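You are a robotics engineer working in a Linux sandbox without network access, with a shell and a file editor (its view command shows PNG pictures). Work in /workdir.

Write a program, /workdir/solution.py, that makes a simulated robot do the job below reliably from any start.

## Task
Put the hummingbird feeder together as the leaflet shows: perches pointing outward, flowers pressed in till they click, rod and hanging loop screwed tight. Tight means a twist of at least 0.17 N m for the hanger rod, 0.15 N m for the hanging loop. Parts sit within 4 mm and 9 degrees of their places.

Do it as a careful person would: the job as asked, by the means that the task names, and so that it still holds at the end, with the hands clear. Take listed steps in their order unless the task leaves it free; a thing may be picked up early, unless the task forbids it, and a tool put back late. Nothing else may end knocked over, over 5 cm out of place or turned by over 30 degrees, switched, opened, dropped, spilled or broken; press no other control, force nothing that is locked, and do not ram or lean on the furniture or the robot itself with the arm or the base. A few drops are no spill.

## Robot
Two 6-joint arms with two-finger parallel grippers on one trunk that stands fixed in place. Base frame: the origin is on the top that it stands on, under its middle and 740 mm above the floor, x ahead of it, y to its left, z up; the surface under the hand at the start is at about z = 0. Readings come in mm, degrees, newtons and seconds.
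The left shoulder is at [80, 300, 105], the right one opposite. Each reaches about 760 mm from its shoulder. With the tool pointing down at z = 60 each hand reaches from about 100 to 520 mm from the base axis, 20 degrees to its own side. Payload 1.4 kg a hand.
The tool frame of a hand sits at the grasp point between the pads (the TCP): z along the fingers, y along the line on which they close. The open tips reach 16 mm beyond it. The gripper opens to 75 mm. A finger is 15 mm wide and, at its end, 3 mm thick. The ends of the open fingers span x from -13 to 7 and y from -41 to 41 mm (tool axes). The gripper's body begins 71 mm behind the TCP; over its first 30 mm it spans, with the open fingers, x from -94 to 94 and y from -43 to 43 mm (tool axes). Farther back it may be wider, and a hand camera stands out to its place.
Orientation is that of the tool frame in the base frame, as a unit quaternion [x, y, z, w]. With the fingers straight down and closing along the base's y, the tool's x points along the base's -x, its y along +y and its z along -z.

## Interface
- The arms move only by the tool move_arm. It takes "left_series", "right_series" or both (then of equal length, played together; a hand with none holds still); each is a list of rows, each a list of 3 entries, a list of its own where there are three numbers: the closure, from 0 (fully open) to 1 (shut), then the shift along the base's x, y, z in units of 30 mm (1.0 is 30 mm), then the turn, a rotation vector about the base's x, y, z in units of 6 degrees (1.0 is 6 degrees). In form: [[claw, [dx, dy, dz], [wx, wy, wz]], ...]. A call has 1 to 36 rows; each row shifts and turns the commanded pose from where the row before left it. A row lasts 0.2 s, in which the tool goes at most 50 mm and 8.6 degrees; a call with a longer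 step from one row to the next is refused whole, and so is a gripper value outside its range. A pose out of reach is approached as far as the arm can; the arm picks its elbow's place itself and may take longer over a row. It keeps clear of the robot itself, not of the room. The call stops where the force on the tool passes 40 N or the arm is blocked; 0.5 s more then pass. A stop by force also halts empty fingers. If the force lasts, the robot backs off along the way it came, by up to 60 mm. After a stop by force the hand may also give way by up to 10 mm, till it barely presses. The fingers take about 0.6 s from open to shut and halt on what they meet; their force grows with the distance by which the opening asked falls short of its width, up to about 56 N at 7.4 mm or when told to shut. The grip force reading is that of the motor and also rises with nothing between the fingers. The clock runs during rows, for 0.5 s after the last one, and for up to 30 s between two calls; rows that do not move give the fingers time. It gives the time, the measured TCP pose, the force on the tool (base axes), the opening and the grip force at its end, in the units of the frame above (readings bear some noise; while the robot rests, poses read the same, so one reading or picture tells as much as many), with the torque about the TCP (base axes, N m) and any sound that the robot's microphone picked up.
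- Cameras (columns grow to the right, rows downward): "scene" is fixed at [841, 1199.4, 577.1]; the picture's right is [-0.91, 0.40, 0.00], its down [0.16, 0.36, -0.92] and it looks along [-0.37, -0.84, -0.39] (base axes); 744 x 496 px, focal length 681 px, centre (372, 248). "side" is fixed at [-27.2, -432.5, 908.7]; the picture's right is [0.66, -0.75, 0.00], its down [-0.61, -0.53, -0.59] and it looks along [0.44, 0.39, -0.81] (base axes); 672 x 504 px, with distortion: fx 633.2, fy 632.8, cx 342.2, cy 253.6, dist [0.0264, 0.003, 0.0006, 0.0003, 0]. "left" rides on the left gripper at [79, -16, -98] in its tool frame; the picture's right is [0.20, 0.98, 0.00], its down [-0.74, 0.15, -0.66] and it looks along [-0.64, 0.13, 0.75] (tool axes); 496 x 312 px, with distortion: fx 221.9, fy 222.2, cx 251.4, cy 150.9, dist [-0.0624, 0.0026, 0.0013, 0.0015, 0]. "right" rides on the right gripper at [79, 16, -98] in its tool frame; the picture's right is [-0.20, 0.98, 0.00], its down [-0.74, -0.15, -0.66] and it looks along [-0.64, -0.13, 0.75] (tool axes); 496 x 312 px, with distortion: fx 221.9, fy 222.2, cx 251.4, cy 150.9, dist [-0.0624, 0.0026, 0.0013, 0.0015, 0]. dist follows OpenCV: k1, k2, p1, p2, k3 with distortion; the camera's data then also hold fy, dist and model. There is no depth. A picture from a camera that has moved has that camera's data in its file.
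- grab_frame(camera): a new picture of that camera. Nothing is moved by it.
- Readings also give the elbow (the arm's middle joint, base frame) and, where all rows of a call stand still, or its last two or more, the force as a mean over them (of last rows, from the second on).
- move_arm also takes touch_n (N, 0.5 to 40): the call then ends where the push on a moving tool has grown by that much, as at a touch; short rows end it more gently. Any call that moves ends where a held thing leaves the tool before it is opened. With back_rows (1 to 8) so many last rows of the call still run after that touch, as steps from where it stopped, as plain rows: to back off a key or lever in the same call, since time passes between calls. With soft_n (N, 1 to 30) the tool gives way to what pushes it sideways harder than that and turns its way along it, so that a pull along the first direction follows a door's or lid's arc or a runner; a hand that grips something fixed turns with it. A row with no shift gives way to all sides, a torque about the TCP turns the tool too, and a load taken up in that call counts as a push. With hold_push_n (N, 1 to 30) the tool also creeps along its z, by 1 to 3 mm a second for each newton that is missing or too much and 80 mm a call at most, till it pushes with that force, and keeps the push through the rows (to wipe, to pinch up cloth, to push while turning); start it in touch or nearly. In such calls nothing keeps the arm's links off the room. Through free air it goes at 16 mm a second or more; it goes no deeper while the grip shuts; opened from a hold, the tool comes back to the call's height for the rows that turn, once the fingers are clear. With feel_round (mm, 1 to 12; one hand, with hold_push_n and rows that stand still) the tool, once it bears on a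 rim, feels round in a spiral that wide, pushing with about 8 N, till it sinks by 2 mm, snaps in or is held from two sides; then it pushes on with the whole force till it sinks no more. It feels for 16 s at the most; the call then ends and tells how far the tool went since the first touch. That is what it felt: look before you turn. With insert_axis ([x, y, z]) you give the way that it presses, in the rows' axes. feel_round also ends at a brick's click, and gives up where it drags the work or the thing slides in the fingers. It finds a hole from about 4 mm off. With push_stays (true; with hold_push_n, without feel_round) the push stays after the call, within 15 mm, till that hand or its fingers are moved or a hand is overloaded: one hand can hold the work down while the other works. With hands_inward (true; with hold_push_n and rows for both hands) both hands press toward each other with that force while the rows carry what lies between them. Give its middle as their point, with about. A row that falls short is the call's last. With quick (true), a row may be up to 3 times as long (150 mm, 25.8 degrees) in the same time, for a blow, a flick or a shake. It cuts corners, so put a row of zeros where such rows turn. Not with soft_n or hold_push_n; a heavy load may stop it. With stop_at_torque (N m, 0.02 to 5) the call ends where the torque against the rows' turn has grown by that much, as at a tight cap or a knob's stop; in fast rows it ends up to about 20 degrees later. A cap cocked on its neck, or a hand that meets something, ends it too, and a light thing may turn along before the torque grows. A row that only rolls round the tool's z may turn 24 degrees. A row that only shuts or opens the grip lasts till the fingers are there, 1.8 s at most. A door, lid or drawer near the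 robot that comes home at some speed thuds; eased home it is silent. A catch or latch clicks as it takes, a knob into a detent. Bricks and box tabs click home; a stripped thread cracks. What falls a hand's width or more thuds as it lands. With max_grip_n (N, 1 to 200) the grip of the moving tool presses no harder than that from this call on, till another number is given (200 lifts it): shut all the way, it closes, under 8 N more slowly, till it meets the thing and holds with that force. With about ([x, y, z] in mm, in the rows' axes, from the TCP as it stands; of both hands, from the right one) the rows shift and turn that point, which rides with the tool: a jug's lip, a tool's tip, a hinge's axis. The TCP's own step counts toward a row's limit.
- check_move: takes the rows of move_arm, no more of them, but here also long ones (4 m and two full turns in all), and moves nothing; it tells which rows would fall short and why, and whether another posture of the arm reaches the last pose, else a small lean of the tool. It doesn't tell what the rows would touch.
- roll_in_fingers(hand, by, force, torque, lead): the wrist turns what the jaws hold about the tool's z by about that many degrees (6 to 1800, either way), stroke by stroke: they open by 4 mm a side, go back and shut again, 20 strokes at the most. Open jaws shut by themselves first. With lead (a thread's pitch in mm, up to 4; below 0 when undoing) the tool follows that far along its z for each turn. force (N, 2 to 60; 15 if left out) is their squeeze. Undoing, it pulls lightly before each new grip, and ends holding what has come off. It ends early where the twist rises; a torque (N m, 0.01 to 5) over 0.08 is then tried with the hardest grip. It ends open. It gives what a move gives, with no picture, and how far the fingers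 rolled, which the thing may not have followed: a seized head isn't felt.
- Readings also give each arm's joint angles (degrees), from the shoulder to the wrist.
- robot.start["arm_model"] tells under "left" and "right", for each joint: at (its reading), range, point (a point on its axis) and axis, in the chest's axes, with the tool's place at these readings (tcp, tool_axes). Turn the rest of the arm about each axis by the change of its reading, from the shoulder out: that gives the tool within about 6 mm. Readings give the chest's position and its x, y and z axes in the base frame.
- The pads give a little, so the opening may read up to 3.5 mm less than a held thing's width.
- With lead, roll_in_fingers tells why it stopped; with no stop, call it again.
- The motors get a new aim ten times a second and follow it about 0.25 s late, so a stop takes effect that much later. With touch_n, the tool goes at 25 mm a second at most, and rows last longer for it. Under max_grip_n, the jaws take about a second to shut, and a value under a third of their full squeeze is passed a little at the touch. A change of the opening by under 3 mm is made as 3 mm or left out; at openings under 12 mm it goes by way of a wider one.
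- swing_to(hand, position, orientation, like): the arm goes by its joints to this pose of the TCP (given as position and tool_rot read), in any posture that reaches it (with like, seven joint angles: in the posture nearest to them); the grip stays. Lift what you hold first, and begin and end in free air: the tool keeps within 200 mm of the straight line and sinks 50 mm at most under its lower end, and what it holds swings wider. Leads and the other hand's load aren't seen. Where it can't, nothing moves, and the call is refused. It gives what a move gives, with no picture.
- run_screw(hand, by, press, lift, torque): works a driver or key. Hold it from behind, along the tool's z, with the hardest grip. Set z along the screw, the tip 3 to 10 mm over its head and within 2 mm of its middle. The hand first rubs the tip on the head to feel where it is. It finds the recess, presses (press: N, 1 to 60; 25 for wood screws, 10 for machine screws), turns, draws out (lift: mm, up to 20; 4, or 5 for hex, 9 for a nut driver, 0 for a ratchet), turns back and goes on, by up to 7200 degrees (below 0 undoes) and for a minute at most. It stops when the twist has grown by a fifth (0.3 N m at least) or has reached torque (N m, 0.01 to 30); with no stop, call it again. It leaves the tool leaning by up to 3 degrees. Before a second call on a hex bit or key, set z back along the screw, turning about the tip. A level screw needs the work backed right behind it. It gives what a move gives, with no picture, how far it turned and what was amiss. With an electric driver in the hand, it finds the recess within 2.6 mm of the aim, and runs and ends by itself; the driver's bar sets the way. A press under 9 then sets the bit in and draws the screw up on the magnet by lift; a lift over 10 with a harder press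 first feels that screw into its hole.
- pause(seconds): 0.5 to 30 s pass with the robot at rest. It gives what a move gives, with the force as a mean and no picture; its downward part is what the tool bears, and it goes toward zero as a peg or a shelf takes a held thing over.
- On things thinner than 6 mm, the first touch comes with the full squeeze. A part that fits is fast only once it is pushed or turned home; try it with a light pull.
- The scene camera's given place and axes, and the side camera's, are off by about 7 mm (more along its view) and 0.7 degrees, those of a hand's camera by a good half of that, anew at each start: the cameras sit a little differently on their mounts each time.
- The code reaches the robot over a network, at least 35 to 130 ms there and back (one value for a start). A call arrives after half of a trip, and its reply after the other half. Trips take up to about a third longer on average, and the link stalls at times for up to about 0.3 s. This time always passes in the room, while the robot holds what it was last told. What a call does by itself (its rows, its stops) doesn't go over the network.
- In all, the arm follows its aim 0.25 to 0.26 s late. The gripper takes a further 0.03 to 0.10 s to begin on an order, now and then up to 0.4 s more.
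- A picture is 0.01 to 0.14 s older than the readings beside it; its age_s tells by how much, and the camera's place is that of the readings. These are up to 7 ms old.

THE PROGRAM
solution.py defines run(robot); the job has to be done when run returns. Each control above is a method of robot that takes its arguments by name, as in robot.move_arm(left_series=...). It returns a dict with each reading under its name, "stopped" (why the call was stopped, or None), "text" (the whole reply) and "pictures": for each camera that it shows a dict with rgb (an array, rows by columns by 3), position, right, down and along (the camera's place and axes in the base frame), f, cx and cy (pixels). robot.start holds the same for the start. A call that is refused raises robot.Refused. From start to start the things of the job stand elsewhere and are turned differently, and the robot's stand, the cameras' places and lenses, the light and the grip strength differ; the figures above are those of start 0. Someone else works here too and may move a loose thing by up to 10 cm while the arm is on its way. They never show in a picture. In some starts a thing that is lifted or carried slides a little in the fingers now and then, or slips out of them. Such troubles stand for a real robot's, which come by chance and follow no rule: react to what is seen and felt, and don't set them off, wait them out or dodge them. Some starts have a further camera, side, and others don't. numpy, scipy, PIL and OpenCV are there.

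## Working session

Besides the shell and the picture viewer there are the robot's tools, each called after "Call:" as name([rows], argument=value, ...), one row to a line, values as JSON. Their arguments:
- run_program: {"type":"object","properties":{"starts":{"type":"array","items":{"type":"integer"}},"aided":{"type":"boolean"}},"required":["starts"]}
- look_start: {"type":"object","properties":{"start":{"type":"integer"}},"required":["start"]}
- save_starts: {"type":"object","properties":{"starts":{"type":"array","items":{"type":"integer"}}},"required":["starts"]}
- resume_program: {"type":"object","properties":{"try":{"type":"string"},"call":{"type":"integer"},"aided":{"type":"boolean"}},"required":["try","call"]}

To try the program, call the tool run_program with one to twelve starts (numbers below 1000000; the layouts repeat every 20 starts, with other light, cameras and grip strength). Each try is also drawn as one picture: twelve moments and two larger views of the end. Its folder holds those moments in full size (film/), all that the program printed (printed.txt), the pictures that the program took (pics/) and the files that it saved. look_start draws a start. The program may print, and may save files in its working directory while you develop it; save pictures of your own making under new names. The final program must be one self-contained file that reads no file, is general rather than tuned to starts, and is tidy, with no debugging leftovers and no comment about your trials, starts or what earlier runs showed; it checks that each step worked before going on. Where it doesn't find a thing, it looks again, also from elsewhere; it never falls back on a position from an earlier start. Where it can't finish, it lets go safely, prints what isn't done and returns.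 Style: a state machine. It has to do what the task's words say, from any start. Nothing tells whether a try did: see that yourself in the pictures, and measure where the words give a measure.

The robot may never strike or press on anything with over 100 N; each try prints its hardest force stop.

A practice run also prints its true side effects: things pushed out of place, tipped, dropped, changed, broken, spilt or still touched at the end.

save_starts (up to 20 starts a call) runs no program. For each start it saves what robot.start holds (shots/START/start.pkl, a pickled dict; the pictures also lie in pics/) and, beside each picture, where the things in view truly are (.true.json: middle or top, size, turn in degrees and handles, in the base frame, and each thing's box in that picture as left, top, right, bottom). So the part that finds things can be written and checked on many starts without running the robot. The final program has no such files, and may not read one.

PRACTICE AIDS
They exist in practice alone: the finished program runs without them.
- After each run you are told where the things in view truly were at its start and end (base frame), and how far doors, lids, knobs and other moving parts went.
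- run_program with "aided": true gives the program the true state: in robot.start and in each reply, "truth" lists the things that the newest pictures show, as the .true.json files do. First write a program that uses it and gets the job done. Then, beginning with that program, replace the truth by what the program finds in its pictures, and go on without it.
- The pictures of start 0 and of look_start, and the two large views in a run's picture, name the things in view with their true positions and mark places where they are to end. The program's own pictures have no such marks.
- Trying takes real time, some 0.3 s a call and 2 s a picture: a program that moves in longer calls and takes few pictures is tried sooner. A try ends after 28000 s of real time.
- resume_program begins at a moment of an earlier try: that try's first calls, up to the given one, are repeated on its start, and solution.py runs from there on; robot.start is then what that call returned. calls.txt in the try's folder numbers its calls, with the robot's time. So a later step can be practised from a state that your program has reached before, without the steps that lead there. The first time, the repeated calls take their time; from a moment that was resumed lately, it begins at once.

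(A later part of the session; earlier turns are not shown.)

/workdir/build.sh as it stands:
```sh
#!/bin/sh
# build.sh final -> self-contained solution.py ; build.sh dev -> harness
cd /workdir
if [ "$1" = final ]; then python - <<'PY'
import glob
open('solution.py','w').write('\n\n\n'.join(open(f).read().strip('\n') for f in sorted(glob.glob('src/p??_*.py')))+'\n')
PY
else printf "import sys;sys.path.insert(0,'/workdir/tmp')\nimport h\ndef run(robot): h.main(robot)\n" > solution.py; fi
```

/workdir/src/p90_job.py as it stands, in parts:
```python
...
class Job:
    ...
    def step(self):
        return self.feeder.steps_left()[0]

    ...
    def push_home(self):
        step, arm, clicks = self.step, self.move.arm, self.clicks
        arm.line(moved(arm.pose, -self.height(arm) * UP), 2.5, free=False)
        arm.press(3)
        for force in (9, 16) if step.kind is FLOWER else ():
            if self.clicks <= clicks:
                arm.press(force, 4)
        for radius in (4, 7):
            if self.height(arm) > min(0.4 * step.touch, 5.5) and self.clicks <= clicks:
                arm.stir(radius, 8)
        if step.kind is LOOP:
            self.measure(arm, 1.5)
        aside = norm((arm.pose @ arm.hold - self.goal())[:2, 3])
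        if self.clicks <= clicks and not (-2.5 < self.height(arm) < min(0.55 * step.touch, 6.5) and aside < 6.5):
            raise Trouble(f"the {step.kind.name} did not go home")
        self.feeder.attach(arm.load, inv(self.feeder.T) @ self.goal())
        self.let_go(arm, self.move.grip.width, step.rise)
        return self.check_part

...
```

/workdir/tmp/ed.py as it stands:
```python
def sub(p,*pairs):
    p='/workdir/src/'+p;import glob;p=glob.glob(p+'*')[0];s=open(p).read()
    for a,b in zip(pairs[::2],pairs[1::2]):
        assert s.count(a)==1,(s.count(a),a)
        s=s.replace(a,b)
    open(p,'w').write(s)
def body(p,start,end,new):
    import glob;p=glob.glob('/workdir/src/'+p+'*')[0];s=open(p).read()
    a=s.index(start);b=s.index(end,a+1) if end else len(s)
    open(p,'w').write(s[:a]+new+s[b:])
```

```bash
cd /workdir && cat src/p40_arm.py; sed -n 300,392p src/p90_job.py
```

```text
# ---------------------------------------------------------------- moving an arm
STIFFNESS = np.array([80, 80, 80, 10, 10, 10.0])                 # N m for a radian
FRICTION = np.array([0.29, 0.32, 0.32, 0.52, 0.58, 0.48]) * DEG  # how far an unloaded joint trails its aim
DRAG = 0.115 / STIFFNESS                                         # and how much farther for a N m of load
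GIVE = np.array([0.04, 0.04, 0.05, 0.33, 0.7, 0.4]) * DEG        # unread bending for a N m
PLAY = np.array([0.1, 0.05, 0.01, 0.01, 0.03, 0.05]) * DEG       # unread slack in the gears
RUN_UP = np.array([1.2, 1.2, 1.2, 1.8, 1.8, 1.8]) * DEG
FREE, NOD = np.zeros(6), np.eye(6)[1]


class Trouble(Exception):
    """A step did not work out; the state machine decides what to try next."""


class Lag:
    """How far each joint comes to rest behind its aim, learnt as the arm moves."""

    def __init__(self):
        self.weights = np.tile([1.0, 0.0, 0.0], (6, 1))
        self.doubt = np.tile(np.diag([0.15, 0.4, 0.12 * DEG]) ** 2, (6, 1, 1))

    @staticmethod
    def terms(load, direction):
        return np.stack([direction * (FRICTION + DRAG * np.abs(load)), DRAG * load, np.ones_like(load)], -1)

    def expect(self, load, direction):
        return (self.terms(load, direction) * self.weights).sum(-1)

    def learn(self, joints, load, direction, lag):
        misses = np.clip(lag - self.expect(load, direction), -0.5 * DEG, 0.5 * DEG)
        for k in np.flatnonzero(joints):
            terms = self.terms(load, direction)[k]
            gain = self.doubt[k] @ terms / (terms @ self.doubt[k] @ terms + (0.18 * DEG) ** 2)
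            self.weights[k] += gain * misses[k]
            self.doubt[k] += np.diag([0.01, 0.02, 0.015 * DEG]) ** 2 - np.outer(gain, terms @ self.doubt[k])


class Arm:
    """One arm. Poses are true ones: the readings are corrected by what calibration has found."""

    def __init__(self, robot, name):
        self.robot, self.name, self.side = robot, name, SIDES[name]
        self.base, self.offsets, self.mount = np.eye(4), np.zeros(6), stated_mount(self.side)
        self.lag, self.direction = Lag(), np.zeros(6)
        self.push = FREE               # force and torque that the tool is told to exert
        self.closure, self.squeeze = 0.0, 200
        self.load = self.hold = None   # the thing in the fingers, and its pose in the tool's frame
        self.clicks = 0                # snaps of flowers going home that its replies have told of, less pops of flowers coming out
        self.white = None              # the table's colour in this arm's camera
        self.foot = np.array([60.0, 300 * self.side])
        self.shunned = []              # postures that the arm has failed to get to
        self.take(robot.start)
        self.aim, self.adrift = self.read.copy(), True   # the commanded joint angles, and whether they are only guessed

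    def take(self, reply):
        key = self.name + "_"
        self.read = inverse(self.side, pose(Rotation.from_quat(reply[key + "tool_rot"]).as_matrix(), reply[key + "position"]))
        self.felt = np.r_[reply.get(key + "mean force", reply[key + "wrist_force"]), reply[key + "ft_torque"]]
        self.width, self.posture = reply[key + "grip_width"], list(reply[key + "joint angles"])
        self.listen(reply)

    def listen(self, reply):
        heard = str(reply.get("heard", ""))
        self.clicks += heard.count("snap") - heard.count("pop")

    def torques(self, q, wrench):
        return jacobian(self.side, q).T @ (wrench * [1e-3, 1e-3, 1e-3, 1, 1, 1]) if wrench.any() else np.zeros(6)

    @property
    def bent(self):
        """The joint angles as read, with the bending and slack that the motors don't see."""
        load = weight_torques(self.side, self.read) - self.torques(self.read, self.push)
        return self.read + GIVE * load - PLAY * self.direction

    @property
    def q(self):
        return self.bent + self.offsets

    @property
    def pose(self):
        return self.tools(self.q)[0]

    def tools(self, Q):
        return self.base @ link_frames(self.side, Q)[-1]

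    def reach(self, tools):
        return inverse(self.side, inv(self.base) @ tools)

    def room(self, Q):
        """Degrees left to the nearest joint limit, to the stretched elbow, to the wrist over the foot, or to a shunned posture."""
        room = np.minimum(Q - LOWEST - np.maximum(self.offsets, 0), HIGHEST + np.minimum(self.offsets, 0) - Q).min(-1)
        room = np.minimum(room, (Q[..., 2] - FOREARM_BEND - 24 * DEG) / 2) / DEG
        room = np.minimum(room, (wrist_radius(Q) - 45) / 3)
        for q in self.shunned[-6:]:
            room = np.minimum(room, 0.35 * np.linalg.norm(Q - q, axis=-1) / DEG - 1)
        return np.where(np.isnan(room), -99.0, room)

    def body(self, Q, tool_balls):
        """Balls that fill the whole arm, for each of some postures."""
        return np.concatenate([carry(self.base @ F, balls) for F, balls in zip(link_frames(self.side, Q), LINK_BALLS + [tool_balls])], 1)

    def balls(self, width=None):
        balls = hand_balls(self.side, self.width if width is None else width)
        return balls if self.load is None else np.vstack([balls, carry(self.hold[None], self.load.kind.balls)[0]])

    def resync(self):
        """Rows only add to the robot's aim, and a stop changes that. So, in free air, it is given afresh as a whole."""
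        if self.adrift:
            T, self.adrift = forward(self.side, self.aim), False
            self.take(self.robot.swing_to(hand=self.name, position=T[:3, 3].tolist(), like=self.posture,
                                          orientation=Rotation.from_matrix(T[:3, :3]).as_quat().tolist()))

    def rows(self, aims):
        rows, before = [], forward(self.side, self.aim)
        for T in link_frames(self.side, aims)[-1]:
            step, turn = (T[:3, 3] - before[:3, 3]) / 30, rotvec(T[:3, :3] @ before[:3, :3].T) / (6 * DEG)
            parts = int(max(norm(step) / 1.6, norm(turn) / 1.4)) + 1
            rows += [[self.closure, (step / parts).tolist(), (turn / parts).tolist()]] * parts
            before = T
        return rows

    def send(self, aims, still=2, **extra):
        """Plays joint aims, one a row; raises Trouble if the robot did not go through with them."""
        aims = np.clip(aims, LOWEST + 0.3 * DEG, HIGHEST - 0.3 * DEG)
        rows = self.rows(aims) + [[self.closure, [0, 0, 0], [0, 0, 0]]] * still
        moves = not np.allclose(aims, self.aim)
        for first in range(0, len(rows), 36):
            reply = self.robot.move_arm(**{self.name + "_series": rows[first:first + 36]}, max_grip_n=self.squeeze, **extra)
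            self.take(reply)
            short = [k for k in reply if "out of reach" in k]
            if reply["stopped"] or short:
                self.aim, self.adrift = self.read.copy(), True
                self.shunned += [self.q, aims[-1]] * bool(short and moves)
                raise Trouble(f"the {self.name} arm was stopped: {reply['stopped'] or short[0]}")
        self.aim = aims[-1].copy()

    def follow(self, path, push=None, still=2, free=True, **extra):
        """Goes through true joint angles, each joint led by its lag, while what the tool exerts goes over to push."""
        push = self.push if push is None else push
        at, run, aims = self.q, np.zeros(6), []
        for q, share in zip(path, np.linspace(0, 1, len(path) + 1)[1:]):
            effort = self.torques(q, self.push + share * (push - self.push))
            load = weight_torques(self.side, q) - effort
            step = np.where(np.abs(q - at) > 0.06 * DEG, q - at, 0)
            run = np.where(step * run < 0, step, run + step)
            at, self.direction = at + step, np.where(run, np.sign(run), self.direction)
            aims.append(q - self.offsets - GIVE * load + PLAY * self.direction + effort / STIFFNESS
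                        + self.lag.expect(load, np.clip(run / (0.15 * DEG), -1, 1)))
        self.push = push
        self.send(np.array(aims), still, **extra)
        if free and still >= 2 and not push.any() and not self.adrift:
            self.lag.learn(np.abs(run) > 0.7 * DEG, load, self.direction, self.aim - self.read)

    def straight(self, A, B, step=8.0, turn=3.0):
        """Joint angles along the straight way between two poses."""
        count = int(max(np.array(gap(A, B)) / (step, turn))) + 1
        path = self.reach(np.array([blend(A, B, (k + 1) / count) for k in range(count)]))
        if self.room(path).min() < -4:
            self.shunned.append(self.q)
            raise Trouble(f"the {self.name} arm cannot go straight there")
        return path

    def line(self, T, step=8.0, **how):
        self.follow(self.straight(self.pose, T, step), **how)

    def travel(self, corners):
        """Goes by the joints through corner postures, easing in and out of each leg."""
        path, at = [], self.q
        for q in corners:
            tools = self.tools(np.linspace(at, q, 9))
            length = np.sum([gap(A, B) for A, B in zip(tools, tools[1:])], 0)
            count = int(max(length / (32, 6.2))) + 2
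            t = np.arange(1, count + 1) / count
            path += list(at + (t - 0.5 * np.sin(2 * np.pi * t) / (2 * np.pi))[:, None] * (q - at))
            at = q
        self.follow(np.array(path))
        self.resync()

    def lever(self, q, tip):
        """How a point of the tool moves for a radian of each joint."""
        points = self.tools(q + 1e-4 * np.vstack([np.zeros(6), np.eye(6)])) @ np.r_[tip, 1]
        return (points[1:, :3] - points[0, :3]).T / 1e-4

    def miss(self, tip, target):
        """By how much a nod of the shoulder would take the tool's tip past a target."""
        turn = (target - apply(self.pose, tip))[2] / self.lever(self.q, tip)[2, 1]
        miss = apply(self.tools(self.q + NOD * turn)[0], tip) - target
        return miss * (1, 1, 0)

    def hover(self, T, tip, height=3.5, tolerance=0.45):
        """Stops where a nod of the shoulder alone brings the tool's tip to where pose T has it.

        The joints stick on small corrections, so every attempt is a fresh run-up."""
        target, lead = apply(T, tip), np.zeros(3)
        J = self.lever(self.reach(T), tip)
        signs = np.array([1, 1, 1, -1, -np.sign(J[:, 0] @ J[:, 4]) or 1, 1])
        run_up = signs * RUN_UP
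        run_up[1] += max(J[2] @ run_up + 5, 0) / -J[2, 1]
        for attempt in range(9):
            q = self.reach(moved(T, lead)) + NOD * height / J[2, 1]
            self.follow(q - np.outer([1, 1, 0.6, 0.3, 0.1, 0], run_up))
            miss = self.miss(tip, target)
            if norm(miss) < tolerance + 0.06 * attempt:
                break
            lead -= miss / (attempt + 2)

    def nod(self, tip, height):
        """Lowers the tool's tip to a height by the shoulder alone."""
        turn = (height - apply(self.pose, tip)[2]) / self.lever(self.q, tip)[2, 1]
        self.follow(self.q + np.outer(np.linspace(0, turn, 5)[1:], NOD), free=False)

    def press(self, force, rows=3):
        """Pushes straight down where the tool stands."""
        self.follow(np.tile(self.q, (rows, 1)), np.r_[0, 0, -force, 0, 0, 0], free=False)

    def stir(self, radius, depth):
        """Aims deeper and leads the tool round in a small spiral, so that what it holds finds its hole."""
        T, share = self.pose, np.arange(1, 25) / 24
        offsets = radius * np.sin(np.pi * share)[:, None] ** 0.5 * np.c_[np.cos(6 * np.pi * share), np.sin(6 * np.pi * share), 0 * share]
        self.follow(self.reach(np.array([moved(T, offset - depth * UP) for offset in offsets])), free=False)

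    def grip(self, width, squeeze=200):
        """Opens or shuts the fingers. If the call ends early because the hand or the thing in it shifts, the order is repeated."""
        self.closure, self.squeeze = float(np.clip(1 - width / WIDEST, 0, 1)), squeeze
        try:
            self.send(self.aim[None], 2)
        except Trouble as trouble:
            if "left the tool" not in str(trouble) and "out of reach" not in str(trouble):
                raise
            self.send(self.aim[None], 2)

    def picture(self):
        reply = self.robot.grab_frame(camera=self.name)
        self.listen(reply)
        view = View(reply["pictures"][self.name])
        view.arm, view.bent, view.opening = self, self.bent, self.width
        return view
        arm.load, arm.hold = thing, grip.squared(inv(arm.pose) @ thing.T)
        arm.line(moved(T, LIFT * UP), 5, push=np.r_[0, 0, BASIN_WEIGHT * (thing.kind is BASIN), 0, 0, 0])
        self.sight_load(arm, world.look(arm))
        return self.decide

    def sight_load(self, arm, view):
        """Checks that a hand still holds its load, and measures how."""
        if not fits(arm.width, self.move.grip.width):
            raise Trouble(f"the {arm.load.kind.name} has slipped in the fingers")
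        found = fit_held(view, self.move, self.world.meshes_near(arm.pose[:3, 3], 80, [arm.load]))
        if found.score > 0.5:
            hold = inv(arm.pose) @ found.T
            arm.hold = blend(arm.hold, hold, 0.55 if (np.array(gap(hold, arm.hold)) < (1.5, 3)).all() else 1)
        return found.score > 0.5

    # ------------------------------------------------------------ putting down
    def let_go(self, arm, width, rise):
        """Opens the fingers as wide as there is room for, and takes them away without brushing anything.

        A flower is pushed lightly till they are open, or the arm would pull it out as it springs back."""
        if arm.push.any():
            arm.press(5 * (arm.load.kind is FLOWER))
        arm.load = None
        openings = np.minimum(width + np.array([24, 16, 8]), WIDEST)
        costs, paths = zip(*(self.world.way_out(arm, opening, rise) for opening in openings))
        k = int(np.argmin(np.array(costs) + (0, 0.05, 0.1)))
        arm.grip(openings[k])
        arm.follow(paths[k], FREE)

    def lay_down(self):
        world, move = self.world, self.move
        arm, thing = move.arm, move.thing
        for goals, prices in self.layouts(thing):
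            k = cheapest_end(world, arm, thing, goals @ inv(arm.hold), prices, move.grip, LIFT)[1]
            if k is not None:
                break
        else:
            raise Trouble(f"there is no place for the {thing.kind.name}")
        self.sight_load(arm, self.look_from(arm, [moved(goals[k], LIFT * UP) @ inv(arm.hold)])[0])
        arm.line(goals[k] @ inv(arm.hold), 4, free=False)
        lowest = apply(arm.hold, thing.kind.mesh.V[apply(arm.pose @ arm.hold, thing.kind.mesh.V)[:, 2].argmin()])
        arm.nod(lowest, apply(goals[k], thing.kind.mesh.V)[:, 2].min() - 1.5)
        thing.T = arm.pose @ arm.hold
        self.let_go(arm, move.grip.width, LIFT)
        if thing is self.feeder.basin:
            self.feeder.move_to(levelled(thing.T))
            self.sited, self.astray = True, not self.feeder.sight(self.close_looks(thing.centre, 2, arm))
        else:
            self.setbacks += 1
            self.lose(thing, thing.centre)
        return self.decide

    # ------------------------------------------------------------ putting together
    def goal(self, above=0.0):
        return moved(self.feeder.parts(self.step.carrier)[0].T @ self.seat, above * UP)

    def height(self, arm):
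        """How far the part in a hand is above its seat."""
        return (arm.pose @ arm.hold - self.goal())[2, 3]

    def measure(self, arm, doubt):
        """One picture tells both how the part is held and where its socket is, so the arm's own errors drop out."""
        view = self.world.look(arm)
        load = arm.load.kind.mesh.at(arm.pose @ arm.hold)
        self.sight_feeder([view], load, doubt)
        if self.step.carrier is COVER:
            self.feeder.sight_cover([view], load)
        if not self.sight_load(arm, view):
            self.move.mounts = False
            raise Trouble(f"the {arm.load.kind.name} is not seen well in the fingers")
        if self.watched:
            self.cross_check(arm, view)

    def cross_check(self, arm, own):
        """The other hand's camera looks across the holding hand's line of sight, and corrects where the socket is."""
        feeder, view = self.feeder, self.world.look(self.world.other(arm))
        T, mesh, gripper = arm.pose @ arm.hold, arm.load.kind.mesh, gripper_mesh(arm.width).at(arm.pose)
        whole = fit([view], feeder.mesh(), feeder.T, spread((5, 5, 3), (0.5, 0.5, 2)), mesh.at(T) + gripper, 16, levelled(feeder.T), most=400)
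        others = feeder.mesh().at(whole.T) + gripper
        part = fit([view], mesh, best_shift(view, mesh, T, 8, others), spread(3, 3), others, 4, T, np.zeros(3))
        if min(whole.score, part.score) > 0.5:
            miss = (feeder.T @ inv(whole.T) @ part.T - T)[:3, 3]
            mine, theirs = vagueness(own, T[:3, 3]), vagueness(view, T[:3, 3]) + np.linalg.inv(part.info)[:3, :3]
            feeder.move_to(moved(feeder.T, -mine @ np.linalg.solve(mine + theirs, miss)))

    def post_watcher(self, arm):
        self.rounds += 1
        q = watching_posture(self.world, self.world.other(arm), self.rounds)
        if q is not None:
            self.world.go(self.world.other(arm), q)
            self.watched, self.taps = True, []

    def line_up(self):
```

```bash
cd /workdir && cat src/p75_feeder.py | sed -n 1,60p; for r in runs/06[0-9]_* runs/07[23]_* runs/05[2-9]_*; do [ -f $r/log.txt ] && python tmp/brief.py $(basename $r) 2>/dev/null | grep "flower . mount" | grep -o "\[[0-9.-]*\][~0-9.]* p3=.*" | sed "s/^/$(basename $r) /"; done > tmp/flowers.txt; wc -l tmp/flowers.txt; awk '{match($0,/p3=[0-9.-]+/); v=substr($0,RSTART+3,RLENGTH-3); if (v+0>3.3) print}' tmp/flowers.txt | cut -c1-200
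```

```text
# ---------------------------------------------------------------- the feeder as the leaflet shows it
class Thread:
    """How a screwed part is turned: how high and deep the pads hold it, how wide it is there, and how the hand may lean.

    It goes down by travel mm, which takes the hand more than turns turns. Once home it is drawn up by draw degrees
    at a time, while the hand presses the feeder down (N)."""

    def __init__(self, height, depth, width, opening, squeeze, leans, travel, turns, draw, press):
        self.height, self.depth, self.width, self.opening, self.squeeze, self.leans = height, depth, width, opening, squeeze, leans
        self.travel, self.turns, self.draw, self.press = travel, turns, draw, press


ROD_THREAD = Thread(height=66.5, depth=9, width=24.2, opening=40, squeeze=40, leans=(17, 22, 30, 40),
                    travel=6.0, turns=5.2, draw=32, press=10)
LOOP_THREAD = Thread(height=196, depth=3, width=5.1, opening=46, squeeze=10, leans=(17, 22, 30, 40, 50, -20, -30, -40, -50),
                     travel=3.2, turns=1.7, draw=68, press=14)


class Step:
    """A kind of part, its seats on what carries it, and the turn (degrees) after which it fits there again.

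    It meets its socket touch mm above the seat, and could bump into something for lead mm above that."""

    def __init__(self, kind, carrier, seats, turn, touch, lead=0.0, thread=None):
        self.kind, self.carrier, self.seats, self.touch, self.lead, self.thread = kind, carrier, seats, touch, lead, thread
        self.turns = spins(2, np.arange(0, 360, turn) * DEG)
        self.rise = touch + lead + 18


STEPS = [Step(PERCH, BASIN, [T @ shift(SOCKET_R, 0, 9) for T in QUARTERS], 360, 16.9),
         Step(COVER, BASIN, [shift(z=RIM_Z)], 90, 17.5, 15.7),
         Step(FLOWER, COVER, [T @ shift(PORT_R, 0, -4.7) for T in QUARTERS], 15, 10.6),
         Step(ROD, BASIN, [shift(z=59.7)], 15, 8.3, thread=ROD_THREAD),
         Step(MOAT, BASIN, [shift(z=128.8)], 15, 32.0),
         Step(LOOP, BASIN, [shift(z=152.6)], 15, 8.2, thread=LOOP_THREAD)]


class Feeder:
    """The basin and the parts that are on it so far."""

    def __init__(self, world, basin):
        self.world, self.basin = world, basin
        self.unclicked = 0   # how many of the flowers on it are not fast
        basin.place = np.eye(4)

    @property
    def T(self):
        return self.basin.T

    def parts(self, kind=None):
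        return [thing for thing in self.world.things if thing.place is not None and kind in (None, thing.kind)]

    def loose(self, kind):
        return [thing for thing in self.world.all(kind) if thing.place is None]

    def mesh(self, but=()):
        return union([thing.kind.mesh.at(thing.place) for thing in self.parts() if thing not in but])

    def move_to(self, T):
        for thing in self.parts():
241 tmp/flowers.txt
060_start231 [3.9] p3=3.9 p9=4.0 p16=4.9~4.2h <snap> P10
060_start235 [4.2] p3=3.7 <snap> p9=0.7
069_start321 [3.2] p3=3.8 <snap> p9=3.3 p5=2.6 !!(the left arm was stopped: left hand out of reach, approached as far as the arm can @298) R
069_start325 [3.7] p3=3.4 p9=3.2 <snap> p16=2.4 p5=2.5
069_start329 [5.1] p3=3.8 <snap> p9=1.8 p5=35.5
069_start338 [2.9] p3=3.7 p9=1.6 <snap> p16=1.1 p5=34.7
072_start346 [4.7] p3=3.9 p9=3.4 <snap> p16=3.3 p5=]
073_start351 [5.3] p3=3.4 p9=3.5 p16=4.7~4.1 p5=4.6]h P10 <snap> P16
073_start365 [5.0] p3=5.4 p9=5.2 p16=6.0 !!(the right arm was stopped: stopped in row 5 (right hand): the force on the tool passed its @433) R L S
052_start21 [4.0] p3=4.7 p9=4.8 p16=5.4 !!(the left arm was stopped: left hand out of reach, approached as far as the arm can @391) R !!(the left arm was stopped: left hand out of reach, approached as
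053_start21 [5.1] p3=4.5 p9=4.5 p16=5.0~4.3~4.1h P10 <snap> P16
053_start42 [4.5] p3=3.4 p9=3.4 <snap> p16=2.7
053_start63 [3.0] p3=3.4 p9=1.5 <snap> p16=0.9
056_start104 [4.8] p3=3.5 p9=3.7 p16=4.2h P10 P16 <snap> P22
056_start106 [4.6] p3=4.3 p9=4.4 p16=5.0~4.5~4.8h <snap> P10
057_start23 [5.1] p3=3.7 p9=1.3 <snap> p16=1.0
058_start125 [4.2] p3=3.4 p9=2.2 <snap> p16=1.8
058_start125 [3.2] p3=3.8 p9=2.0 <snap> p16=1.0
058_start60 [4.9] p3=5.2 p9=5.4 p16=6.3~5.6~5.6h <snap> P10
058_start85 [4.7] p3=4.4 p9=1.8 <snap> p16=1.0
059_start201 [4.2] p3=4.2 p9=2.8 <snap> p16=2.9
059_start209 [5.8] p3=4.2 p9=2.5 <snap> p16=2.4
059_start211 [4.0] p3=4.1 p9=4.3 p16=5.5~4.9~5.0h <snap> P10
```

```bash
cd /workdir/tmp && python - <<'E'
from ed import *
sub('p90','''        for force in (9, 16) if step.kind is FLOWER else ():''','''        for force in (9, 16, 3) if step.kind is FLOWER else ():''')
E
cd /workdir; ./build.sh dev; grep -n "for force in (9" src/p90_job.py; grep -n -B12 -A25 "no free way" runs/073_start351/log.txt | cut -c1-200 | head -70
```

```text
445:        for force in (9, 16, 3) if step.kind is FLOWER else ():
85-   grip 25 -> 25.5 g 0.0
86-    fit perch v[130] s 0.99 seen 235 d [-0.6  0.3 -0.2  1.1  0.3 -0.2]
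87-grasp call 130 t 340
88-   grip 25 -> 25.5 g 0.0
89-   line err [ 0.6  0.9 -0.1] F [0.8 0.3 1.4] 
90-    fit perch v[133, 130] s 0.96 seen 518 d [ 0.7 -0.2 -0.1 -0.9 -0.6  0.2]
91-   line err [-0.6  1.6  4.1] F [ 1.6 -0.3  5.8] 
92-   nod to 20.8 at 31.8 F [-1.  -5.  15.5] 
93-   grip 0 -> 13.3 g 25.2
94-   line err [ 0.5 -0.2 -0.6] F [ 0.2  0.  -1.3] 
95-    fit perch v[138] s 0.97 seen 203 d [-0.5  2.6  0.1  0.4 -0.2  0.4]
96-lay_down call 138 t 351
97:  TROUBLE no free way for the left arm
98-recover call 138 t 351
99-   press -0.0 F [-0.  -0.3 -0.3] 
100-   press -0.0 F [-0.2 -0.9  2.5] 
101-lay_down call 141 t 359
102-    fit perch v[143] s 0.98 seen 206 d [-0.   0.  -0.1 -0.2  0.1  0.1]
103-   line err [-0.9  1.5  5.7] F [0.5 1.6 7.5] 
104-   nod to 0.0 at 7.0 F [-0.1  1.9  6. ] 
105-   grip 37 -> 36.9 g 0.1
106-  truth [146.0, -98.0, 6.0] -133.0 37 mine [ 142.6 -106.5   16.3] 
107-stand_back call 147 t 376
108-   grip 75 -> 75.0 g 0.1
109-   grip 75 -> 75.0 g 0.0
110-search call 150 t 385
111-take_stock call 156 t 400
112-  stock [] leads []
113-choose_part call 156 t 400
114-  plan perch [145. -99.   5.] [-0.6  -0.01  0.8 ] right mount w 13.3 cost 3.0 tilts 29 7 to [204. -25.   9.]
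115-approach call 156 t 400
116-   grip 75 -> 75.0 g 0.1
117-    fit perch v[159] s 0.99 seen 271 d [ 0.1 -0.1  0.5 -1.3 -1.2 -0.8]
118-grasp call 159 t 409
119-   grip 25 -> 25.1 g 0.1
120-   line err [-0.1  0.1 -1.1] F [ 0.4 -0.3  1.4] 
121-    fit perch v[162, 159] s 0.99 seen 593 d [-0.7 -0.8  0.3  0.   1.1  0.3]
122-   line err [ 0.4 -0.5 -0.9] F [-0.7  0.2  1.2] 
```

Call:
run_program(starts=[353,354,355,356,357,358], aided=true)

```text
start 353: the program ran to its end; ended at 1673 s after 807 calls; force stops 0; side effects: none; picture: runs/074_start353/film.png
truly, at the start (base frame, mm): feeder basin middle [355.0, -206.0, 34.0], turned -101.0 degrees; feeder cover middle [197.0, -427.0, 10.0], turned 100.0 degrees; bird perch middle [532.0, 156.0, 6.0], turned 4.0 degrees; bird perch middle [527.0, 30.0, 6.0], turned -54.0 degrees; bird perch middle [271.0, 34.0, 6.0], turned -21.0 degrees; bird perch middle [262.0, 134.0, 6.0], turned -54.0 degrees; ant moat middle [450.0, -551.0, 22.0], turned 25.0 degrees; feeding flower middle [347.0, -44.0, 11.0], turned 148.0 degrees; feeding flower middle [429.0, -58.0, 11.0], turned 8.0 degrees; feeding flower middle [388.0, 265.0, 11.0], turned -63.0 degrees; feeding flower middle [396.0, 232.0, 10.0], turned 6.0 degrees; hanger rod middle [470.0, -410.0, 66.0], turned -90.0 degrees; hanging loop middle [550.0, -475.0, 8.0], turned -171.0 degrees
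truly, at the end (base frame, mm): feeder basin middle [194.0, -69.0, 34.0], turned -87.0 degrees; feeder cover middle [194.0, -69.0, 44.0], turned 95.0 degrees; bird perch middle [199.0, -170.0, 24.0], turned -87.0 degrees; bird perch middle [94.0, -75.0, 24.0], turned -177.0 degrees; bird perch middle [189.0, 31.0, 24.0], turned 93.0 degrees; bird perch middle [295.0, -64.0, 24.0], turned 3.0 degrees; ant moat middle [194.0, -70.0, 139.0], turned 75.0 degrees; feeding flower middle [144.0, -74.0, 40.0], turned 149.0 degrees; feeding flower middle [244.0, -65.0, 40.0], turned 22.0 degrees; feeding flower middle [190.0, -19.0, 40.0], turned -67.0 degrees; feeding flower middle [199.0, -119.0, 40.0], turned -9.0 degrees; hanger rod middle [194.0, -69.0, 107.0], turned -47.0 degrees; hanging loop middle [194.0, -69.0, 174.0], turned -177.0 degrees
perch 1 is on
perch 2 is on
perch 3 is on
perch 4 is on
cover 1 is on
flower 1 is on
flower 2 is on
flower 3 is on
flower 4 is on
rod 1 is on
rod is tight, at about 0.39 N m
moat 1 is on
loop 1 is on
loop is tight, at about 0.38 N m
the feeder is together

start 354: the program ran to its end; ended at 1572 s after 756 calls; force stops 0; side effects: none; picture: runs/074_start354/film.png
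truly, at the start (base frame, mm): feeder basin middle [413.0, 6.0, 34.0], turned 6.0 degrees; feeder cover middle [260.0, -279.0, 10.0], turned -33.0 degrees; bird perch middle [556.0, 315.0, 6.0], turned -152.0 degrees; bird perch middle [581.0, 441.0, 6.0], turned -107.0 degrees; bird perch middle [281.0, 146.0, 6.0], turned -85.0 degrees; bird perch middle [266.0, -53.0, 6.0], turned 75.0 degrees; ant moat middle [506.0, -355.0, 10.0], turned -163.0 degrees; feeding flower middle [498.0, 278.0, 11.0], turned 167.0 degrees; feeding flower middle [293.0, 242.0, 11.0], turned 116.0 degrees; feeding flower middle [432.0, 465.0, 11.0], turned -155.0 degrees; feeding flower middle [339.0, 187.0, 11.0], turned 17.0 degrees; hanger rod middle [470.0, -160.0, 66.0], turned -90.0 degrees; hanging loop middle [430.0, -293.0, 7.0], turned -9.0 degrees; leaflet middle [639.0, -13.0, 133.0], turned -92.0 degrees
truly, at the end (base frame, mm): feeder basin middle [210.0, 51.0, 34.0], turned -10.0 degrees; feeder cover middle [210.0, 51.0, 44.0], turned -11.0 degrees; bird perch middle [111.0, 69.0, 24.0], turned 170.0 degrees; bird perch middle [309.0, 33.0, 24.0], turned -10.0 degrees; bird perch middle [192.0, -48.0, 24.0], turned -100.0 degrees; bird perch middle [228.0, 149.0, 24.0], turned 80.0 degrees; ant moat middle [209.0, 50.0, 139.0], turned -128.0 degrees; feeding flower middle [201.0, 2.0, 40.0], turned 165.0 degrees; feeding flower middle [219.0, 100.0, 40.0], turned 112.0 degrees; feeding flower middle [161.0, 60.0, 40.0], turned 116.0 degrees; feeding flower middle [259.0, 42.0, 40.0], turned 5.0 degrees; hanger rod middle [210.0, 51.0, 107.0], turned -78.0 degrees; hanging loop middle [210.0, 50.0, 174.0], turned -47.0 degrees
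perch 1 is on
perch 2 is on
perch 3 is on
perch 4 is on
cover 1 is on
flower 1 is on
flower 2 is on
flower 3 is on
flower 4 is on
rod 1 is on
rod is tight, at about 0.46 N m
moat 1 is on
line_up: the loop is not seen well in the fingers
loop 1 is on
loop is tight, at about 0.48 N m
the feeder is together

start 355: the program ran to its end; ended at 1205 s after 524 calls; force stops 1, the hardest at 458 N; side effects: none; picture: runs/074_start355/film.png
truly, at the start (base frame, mm): feeder basin middle [369.0, -38.0, 34.0], turned -84.0 degrees; feeder cover middle [220.0, -280.0, 10.0], turned -99.0 degrees; bird perch middle [475.0, 265.0, 6.0], turned 86.0 degrees; bird perch middle [289.0, 104.0, 6.0], turned -6.0 degrees; bird perch middle [129.0, 188.0, 6.0], turned -42.0 degrees; bird perch middle [203.0, 347.0, 6.0], turned 71.0 degrees; ant moat middle [209.0, -116.0, 10.0], turned -155.0 degrees; feeding flower middle [255.0, 404.0, 11.0], turned 63.0 degrees; feeding flower middle [204.0, 169.0, 11.0], turned 7.0 degrees; feeding flower middle [189.0, -36.0, 11.0], turned -101.0 degrees; feeding flower middle [383.0, 101.0, 11.0], turned 88.0 degrees; hanger rod middle [420.0, -260.0, 66.0], turned -90.0 degrees; hanging loop middle [472.0, -438.0, 8.0], turned 128.0 degrees; leaflet middle [590.0, -29.0, 133.0], turned -91.0 degrees
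truly, at the end (base frame, mm): feeder basin middle [151.0, -58.0, 34.0], turned 10.0 degrees; feeder cover middle [343.0, -28.0, 28.0], turned 163.0 degrees; bird perch middle [250.0, -41.0, 24.0], turned 10.0 degrees; bird perch middle [348.0, -255.0, 14.0], turned 155.0 degrees; bird perch middle [271.0, -94.0, 6.0], turned 62.0 degrees; bird perch middle [-1751.0, 275.0, 6.0], turned 178.0 degrees; ant moat middle [160.0, -202.0, 10.0], turned -177.0 degrees; feeding flower middle [388.0, -43.0, 13.0], turned -138.0 degrees; feeding flower middle [328.0, -76.0, 29.0], turned -167.0 degrees; feeding flower middle [355.0, 19.0, 18.0], turned 89.0 degrees; feeding flower middle [141.0, -15.0, 23.0], turned -29.0 degrees; hanger rod middle [420.0, -260.0, 66.0], turned -90.0 degrees; hanging loop middle [472.0, -438.0, 8.0], turned 128.0 degrees
perch 1 is on
perch 2 is on
perch 3 is on
perch 4 is on
cover 1 is on
flower 1 is on
flower 2 is on
push_home: the left arm was stopped: stopped in row 5 (left hand): the force on the tool passed its limit at 458 N (the readings are from after the stop); the commanded pose is now the measured one
line_up: the feeder is not where it was
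find_feeder_again: the feeder is not in sight
find_feeder_again: the feeder is not in sight
find_feeder_again: the feeder is not in sight
find_feeder_again: the feeder is not in sight
find_feeder_again: the feeder is not in sight
find_feeder_again: the feeder is not in sight
find_feeder_again: the feeder is not in sight
find_feeder_again: the feeder is not in sight
find_feeder_again: the feeder is not in sight
find_feeder_again: the feeder is not in sight
find_feeder_again: the feeder is not in sight
not done: flower, rod, moat, loop

start 356: the program ran to its end; ended at 2295 s after 1095 calls; force stops 0; side effects: none; picture: runs/074_start356/film.png
truly, at the start (base frame, mm): feeder basin middle [416.0, 5.0, 34.0], turned -117.0 degrees; feeder cover middle [307.0, -334.0, 10.0], turned -125.0 degrees; bird perch middle [431.0, 509.0, 6.0], turned -116.0 degrees; bird perch middle [222.0, -10.0, 6.0], turned -18.0 degrees; bird perch middle [106.0, 150.0, 6.0], turned -172.0 degrees; bird perch middle [312.0, 430.0, 6.0], turned -72.0 degrees; ant moat middle [550.0, -387.0, 10.0], turned -75.0 degrees; feeding flower middle [351.0, 142.0, 10.0], turned -17.0 degrees; feeding flower middle [219.0, 134.0, 11.0], turned -156.0 degrees; feeding flower middle [254.0, 337.0, 11.0], turned 70.0 degrees; feeding flower middle [511.0, 370.0, 11.0], turned -69.0 degrees; hanger rod middle [470.0, -210.0, 66.0], turned -90.0 degrees; hanging loop middle [564.0, -284.0, 8.0], turned 76.0 degrees; leaflet middle [660.0, -22.0, 133.0], turned -90.0 degrees
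truly, at the end (base frame, mm): feeder basin middle [341.0, 2.0, 34.0], turned -120.0 degrees; feeder cover middle [340.0, 2.0, 44.0], turned -30.0 degrees; bird perch middle [254.0, 53.0, 24.0], turned 150.0 degrees; bird perch middle [427.0, -49.0, 24.0], turned -30.0 degrees; bird perch middle [290.0, -85.0, 24.0], turned -120.0 degrees; bird perch middle [391.0, 88.0, 24.0], turned 60.0 degrees; ant moat middle [341.0, 2.0, 139.0], turned -39.0 degrees; feeding flower middle [383.0, -24.0, 40.0], turned -64.0 degrees; feeding flower middle [297.0, 27.0, 40.0], turned -159.0 degrees; feeding flower middle [365.0, 45.0, 40.0], turned 56.0 degrees; feeding flower middle [314.0, -41.0, 40.0], turned 149.0 degrees; hanger rod middle [341.0, 2.0, 107.0], turned -101.0 degrees; hanging loop middle [341.0, 2.0, 174.0], turned 73.0 degrees
grasp: the right arm was stopped: stopped in row 9 (right hand): the held thing left the tool; the commanded pose is now the measured one
perch 1 is on
perch 2 is on
line_up: the perch is not seen well in the fingers
perch 3 is on
perch 4 is on
cover 1 is on
flower 1 is on
flower 2 is on
line_up: the right arm was stopped: stopped in row 5 (right hand): the held thing left the tool; the commanded pose is now the measured one
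flower 3 is on
flower 4 is on
rod 1 is on
rod is tight, at about 0.41 N m
moat 1 is on
loop 1 is on
loop is tight, at about 0.41 N m
the feeder is together

start 357: the program ran to its end; ended at 1611 s after 746 calls; force stops 0; side effects: none; picture: runs/074_start357/film.png
truly, at the start (base frame, mm): feeder basin middle [228.0, 67.0, 34.0], turned -31.0 degrees; feeder cover middle [226.0, -208.0, 10.0], turned -29.0 degrees; bird perch middle [416.0, 149.0, 6.0], turned -20.0 degrees; bird perch middle [286.0, 257.0, 19.0], turned 16.0 degrees; bird perch middle [431.0, 286.0, 6.0], turned -13.0 degrees; bird perch middle [407.0, 486.0, 6.0], turned -21.0 degrees; ant moat middle [307.0, -384.0, 10.0], turned 141.0 degrees; feeding flower middle [487.0, 289.0, 11.0], turned -54.0 degrees; feeding flower middle [267.0, 372.0, 10.0], turned 63.0 degrees; feeding flower middle [416.0, 9.0, 11.0], turned 167.0 degrees; feeding flower middle [218.0, 346.0, 11.0], turned 162.0 degrees; hanger rod middle [420.0, -210.0, 66.0], turned -90.0 degrees; hanging loop middle [467.0, -399.0, 8.0], turned -20.0 degrees; leaflet middle [604.0, -73.0, 133.0], turned -96.0 degrees
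truly, at the end (base frame, mm): feeder basin middle [254.0, 22.0, 34.0], turned -63.0 degrees; feeder cover middle [254.0, 22.0, 44.0], turned -63.0 degrees; bird perch middle [165.0, -24.0, 24.0], turned -153.0 degrees; bird perch middle [209.0, 111.0, 24.0], turned 117.0 degrees; bird perch middle [299.0, -68.0, 24.0], turned -63.0 degrees; bird perch middle [343.0, 67.0, 24.0], turned 27.0 degrees; ant moat middle [255.0, 22.0, 139.0], turned 152.0 degrees; feeding flower middle [298.0, 45.0, 40.0], turned -59.0 degrees; feeding flower middle [209.0, -1.0, 40.0], turned 89.0 degrees; feeding flower middle [277.0, -23.0, 40.0], turned 139.0 degrees; feeding flower middle [231.0, 66.0, 40.0], turned 160.0 degrees; hanger rod middle [254.0, 22.0, 107.0], turned -69.0 degrees; hanging loop middle [254.0, 22.0, 174.0], turned 179.0 degrees
grasp: the fingers did not close on the perch as they should
perch 1 is on
perch 2 is on
perch 3 is on
perch 4 is on
cover 1 is on
flower 1 is on
flower 2 is on
flower 3 is on
flower 4 is on
rod 1 is on
rod is tight, at about 0.42 N m
moat 1 is on
loop 1 is on
loop is tight, at about 0.35 N m
the feeder is together

start 358: the program ran to its end; ended at 1681 s after 784 calls; force stops 0; side effects: none; picture: runs/074_start358/film.png
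truly, at the start (base frame, mm): feeder basin middle [381.0, -61.0, 34.0], turned -13.0 degrees; feeder cover middle [232.0, -403.0, 10.0], turned 19.0 degrees; bird perch middle [205.0, 286.0, 6.0], turned -45.0 degrees; bird perch middle [496.0, 338.0, 6.0], turned -138.0 degrees; bird perch middle [412.0, 350.0, 6.0], turned -39.0 degrees; bird perch middle [565.0, 201.0, 6.0], turned 44.0 degrees; ant moat middle [329.0, -227.0, 10.0], turned -139.0 degrees; feeding flower middle [297.0, 185.0, 11.0], turned 80.0 degrees; feeding flower middle [465.0, 268.0, 11.0], turned -76.0 degrees; feeding flower middle [281.0, 94.0, 11.0], turned -1.0 degrees; feeding flower middle [490.0, 113.0, 11.0], turned 47.0 degrees; hanger rod middle [470.0, -310.0, 66.0], turned -90.0 degrees; hanging loop middle [556.0, -391.0, 8.0], turned 50.0 degrees; leaflet middle [609.0, -86.0, 133.0], turned -89.0 degrees
truly, at the end (base frame, mm): feeder basin middle [241.0, -34.0, 34.0], turned 16.0 degrees; feeder cover middle [241.0, -34.0, 44.0], turned 107.0 degrees; bird perch middle [338.0, -6.0, 24.0], turned 16.0 degrees; bird perch middle [145.0, -62.0, 24.0], turned -164.0 degrees; bird perch middle [269.0, -130.0, 24.0], turned -74.0 degrees; bird perch middle [213.0, 62.0, 24.0], turned 106.0 degrees; ant moat middle [241.0, -34.0, 139.0], turned -72.0 degrees; feeding flower middle [227.0, 14.0, 40.0], turned 73.0 degrees; feeding flower middle [289.0, -19.0, 40.0], turned -85.0 degrees; feeding flower middle [194.0, -49.0, 40.0], turned 2.0 degrees; feeding flower middle [256.0, -82.0, 40.0], turned 61.0 degrees; hanger rod middle [241.0, -34.0, 107.0], turned -67.0 degrees; hanging loop middle [241.0, -33.0, 174.0], turned 88.0 degrees
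perch 1 is on
perch 2 is on
perch 3 is on
perch 4 is on
cover 1 is on
flower 1 is on
flower 2 is on
flower 3 is on
flower 4 is on
rod 1 is on
rod is tight, at about 0.49 N m
moat 1 is on
loop 1 is on
loop is tight, at about 0.45 N m
the feeder is together
```

```bash
cd /workdir; python tmp/brief.py 074_start355 | cut -c1-260 | head -14; grep -n -B42 -A14 "passed its limit at 458" runs/074_start355/log.txt | cut -c1-260 | head -80
```

```text
== 074_start355
 S
76 basin r lay w14 c7.5 t14/14:
97 perch l mount w13.3 c2.8 t15/22: L Lhhh[10.8] p3=2.5
138 perch l mount w13.3 c3.0 t14/22: Lhhh[11.5] p3=2.2
171 perch r mount w13.3 c3.5 t33/6: Lhh[10.1] p3=0.9
208 perch l mount w13.3 c5.4 t14/22: Lhh[12.3] p3=3.3
233 cover r mount w33.5 c1.1 t7/7: Lhhh[7.9] p3=2.0
267 flower r mount w30 c1.2 t7/7: Lh[4.2] p3=1.8 p9=1.6 <snap> p16=1.1 p5=3.8]
294 flower l mount w30 c1.3 t7/7: Lhh[8.3]~2.7 p3=0.1 p9=-0.7 <snap> p16=-1.2 p5=]
337 flower l mount w30 c1.4 t7/7: Lh[3.8] p3=0.8 p9=0.1 <snap> p16=-0.6 p5=4.1] !!(the left arm was stopped: stopped in row 5 (left hand): the force on the tool passed its l @357) R <thud, thud>
368 flower l mount w30 c2.3 t15/14: L !!(the feeder is not where it was @378) R FF !!(the feeder is not in sight @382) R FF !!(the feeder is not in sight @391) R FF !!(the feeder is not in sight @399) R FF !!(the feeder is not in sight @422) R FF !!(the feeder
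304-   press 9 F [-0.2 -0.3  6. ]  h -0.7
305-  heard snap
306-   press 16 F [ 0.2 -0.8 15.1]  h -1.2
307-   press 5 F [-0.6  1.1  4. ] 
308-   grip 54 -> 53.8 g 0.2
309-check_part call 336 t 731
310-    fit asm v[337] s 0.70 seen 1798 d [-1.1 -0.8  0.5 -0.2 -0.1 -0.1]
311-    fit asm v[337] s 0.88 seen 979 d [ 0.3 -0.2 -0.3  0.  -0.1  1.9]
312-  truth [263.0, -8.0, 40.0] 38.0 0 mine [261.3  -8.   41.8] 
313-choose_part call 337 t 731
314-  plan flower [205. 170.  10.] [ 0. -0.  1.] left mount w 30 cost 1.4 tilts 7 7 to [326.  22.  31.]
315-approach call 337 t 731
316-   grip 75 -> 75.0 g 0.1
317-    fit flower v[340] s 0.84 seen 196 d [ 0.1 -0.1 -0.4 -0.2  0.  -1.1]
318-grasp call 340 t 737
319-   grip 42 -> 42.0 g 0.1
320-   line err [1.3 0.4 0.6] F [0.3 0.7 0.8] 
321-    fit flower v[343, 340] s 0.88 seen 420 d [-0.5  0.3  1.8  0.4 -0.7  0.4]
322-   line err [0.  0.5 0.2] F [0.7 1.2 1.4] 
323-   grip 0 -> 29.6 g 53.1
324-   line err [0.3 0.8 0.4] F [ 0.3 -0.1 -1.6] 
325-    fit flower v[347] s 0.85 seen 187 d [ 1.2 -0.2  0.3 -0.4 -2.3 -0.1]
326-line_up call 347 t 747
327-    fit asm v[349] s 0.82 seen 1737 d [ 1.1  0.6 -0.8 -0.1 -0.1 -0.2]
328-    fit asm v[349] s 0.85 seen 1028 d [-0.   0.   0.2 -0.  -0.  -0.1]
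329-    fit flower v[349] s 0.85 seen 185 d [ 0.1 -0.1 -0.8  0.8  1.3  0.5]
330-   rel [-1.5  1.5 27.2] [0.9 1.2 0.5] miss [-3.2  3. ]
331-enter call 349 t 751
332-   hover miss [-0.1  0.6] n 355  h 16.2
333-    fit asm v[356] s 0.81 seen 1704 d [ 0.4  0.4 -0.2 -0.2  0.1 -0.1]
334-    fit asm v[356] s 0.85 seen 1022 d [ 0.1  0.   0.   0.  -0.1  0.1]
335-    fit flower v[356] s 0.83 seen 185 d [ 0.   0.1 -0.4  0.4  0.7  0.5]
336-   rel [-0.  -0.4 16.3] [-0.2 -0.3  0.3] miss [-0.5  0.3]
337-   nod to 33.4 at 33.6 F [-0.9  0.8  0.6]  h 3.8
338-push_home call 357 t 766
339-   line err [ 0.1 -0.5  0.2] F [ 0.  -0.2  1.4]  h 0.3
340-   press 3 F [ 0.8 -0.6  1.9]  h 0.8
341-   press 9 F [-0.8  0.3  5.3]  h 0.1
342-  heard snap
343-   press 16 F [-1.5  0.6 13.3]  h -0.6
344-   press 5 F [-1.8  1.6  4.1] 
345-   grip 46 -> 45.8 g 0.0
346:  STOP stopped in row 5 (left hand): the force on the tool passed its limit at 458 N (the readings are from ([0.5, -0.3, -1.3], [0.02, -0.01, -0.01], [45.3, 29.8, 0.0, 81.1, 63.5, 91.7, 24.2])
347:  TROUBLE the left arm was stopped: stopped in row 5 (left hand): the force on the tool passed its limit at 458 N (the readings are from after the stop); the commanded pose is now the measured one
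348-recover call 364 t 778
349-  heard thud, thud
350-   press -0.0 F [-0.8  0.5 -1.5] 
351-   press -0.0 F [-0.4 -0.9  2.1] 
352-choose_part call 368 t 785
353-  plan flower [384. 101.  10.] [0. 0. 1.] left mount w 30 cost 2.3 tilts 15 14 to [357. -41.  30.]
354-approach call 368 t 785
355-   grip 75 -> 74.8 g 0.0
356-    fit flower v[371] s 0.79 seen 202 d [-0.1  0.1  0.8 -1.1  1.   0.4]
357-grasp call 371 t 791
358-   grip 42 -> 41.8 g 0.1
359-   line err [-0.3 -1.2  0.5] F [ 0.  -0.6  1.1] 
360-    fit flower v[374, 371] s 0.82 seen 417 d [ 0.5  1.   0.9 -0.6  0.5 -0.1]
361-   line err [ 0.7 -0.6 -0.7] F [ 0.  -0.1  1.5] 
```

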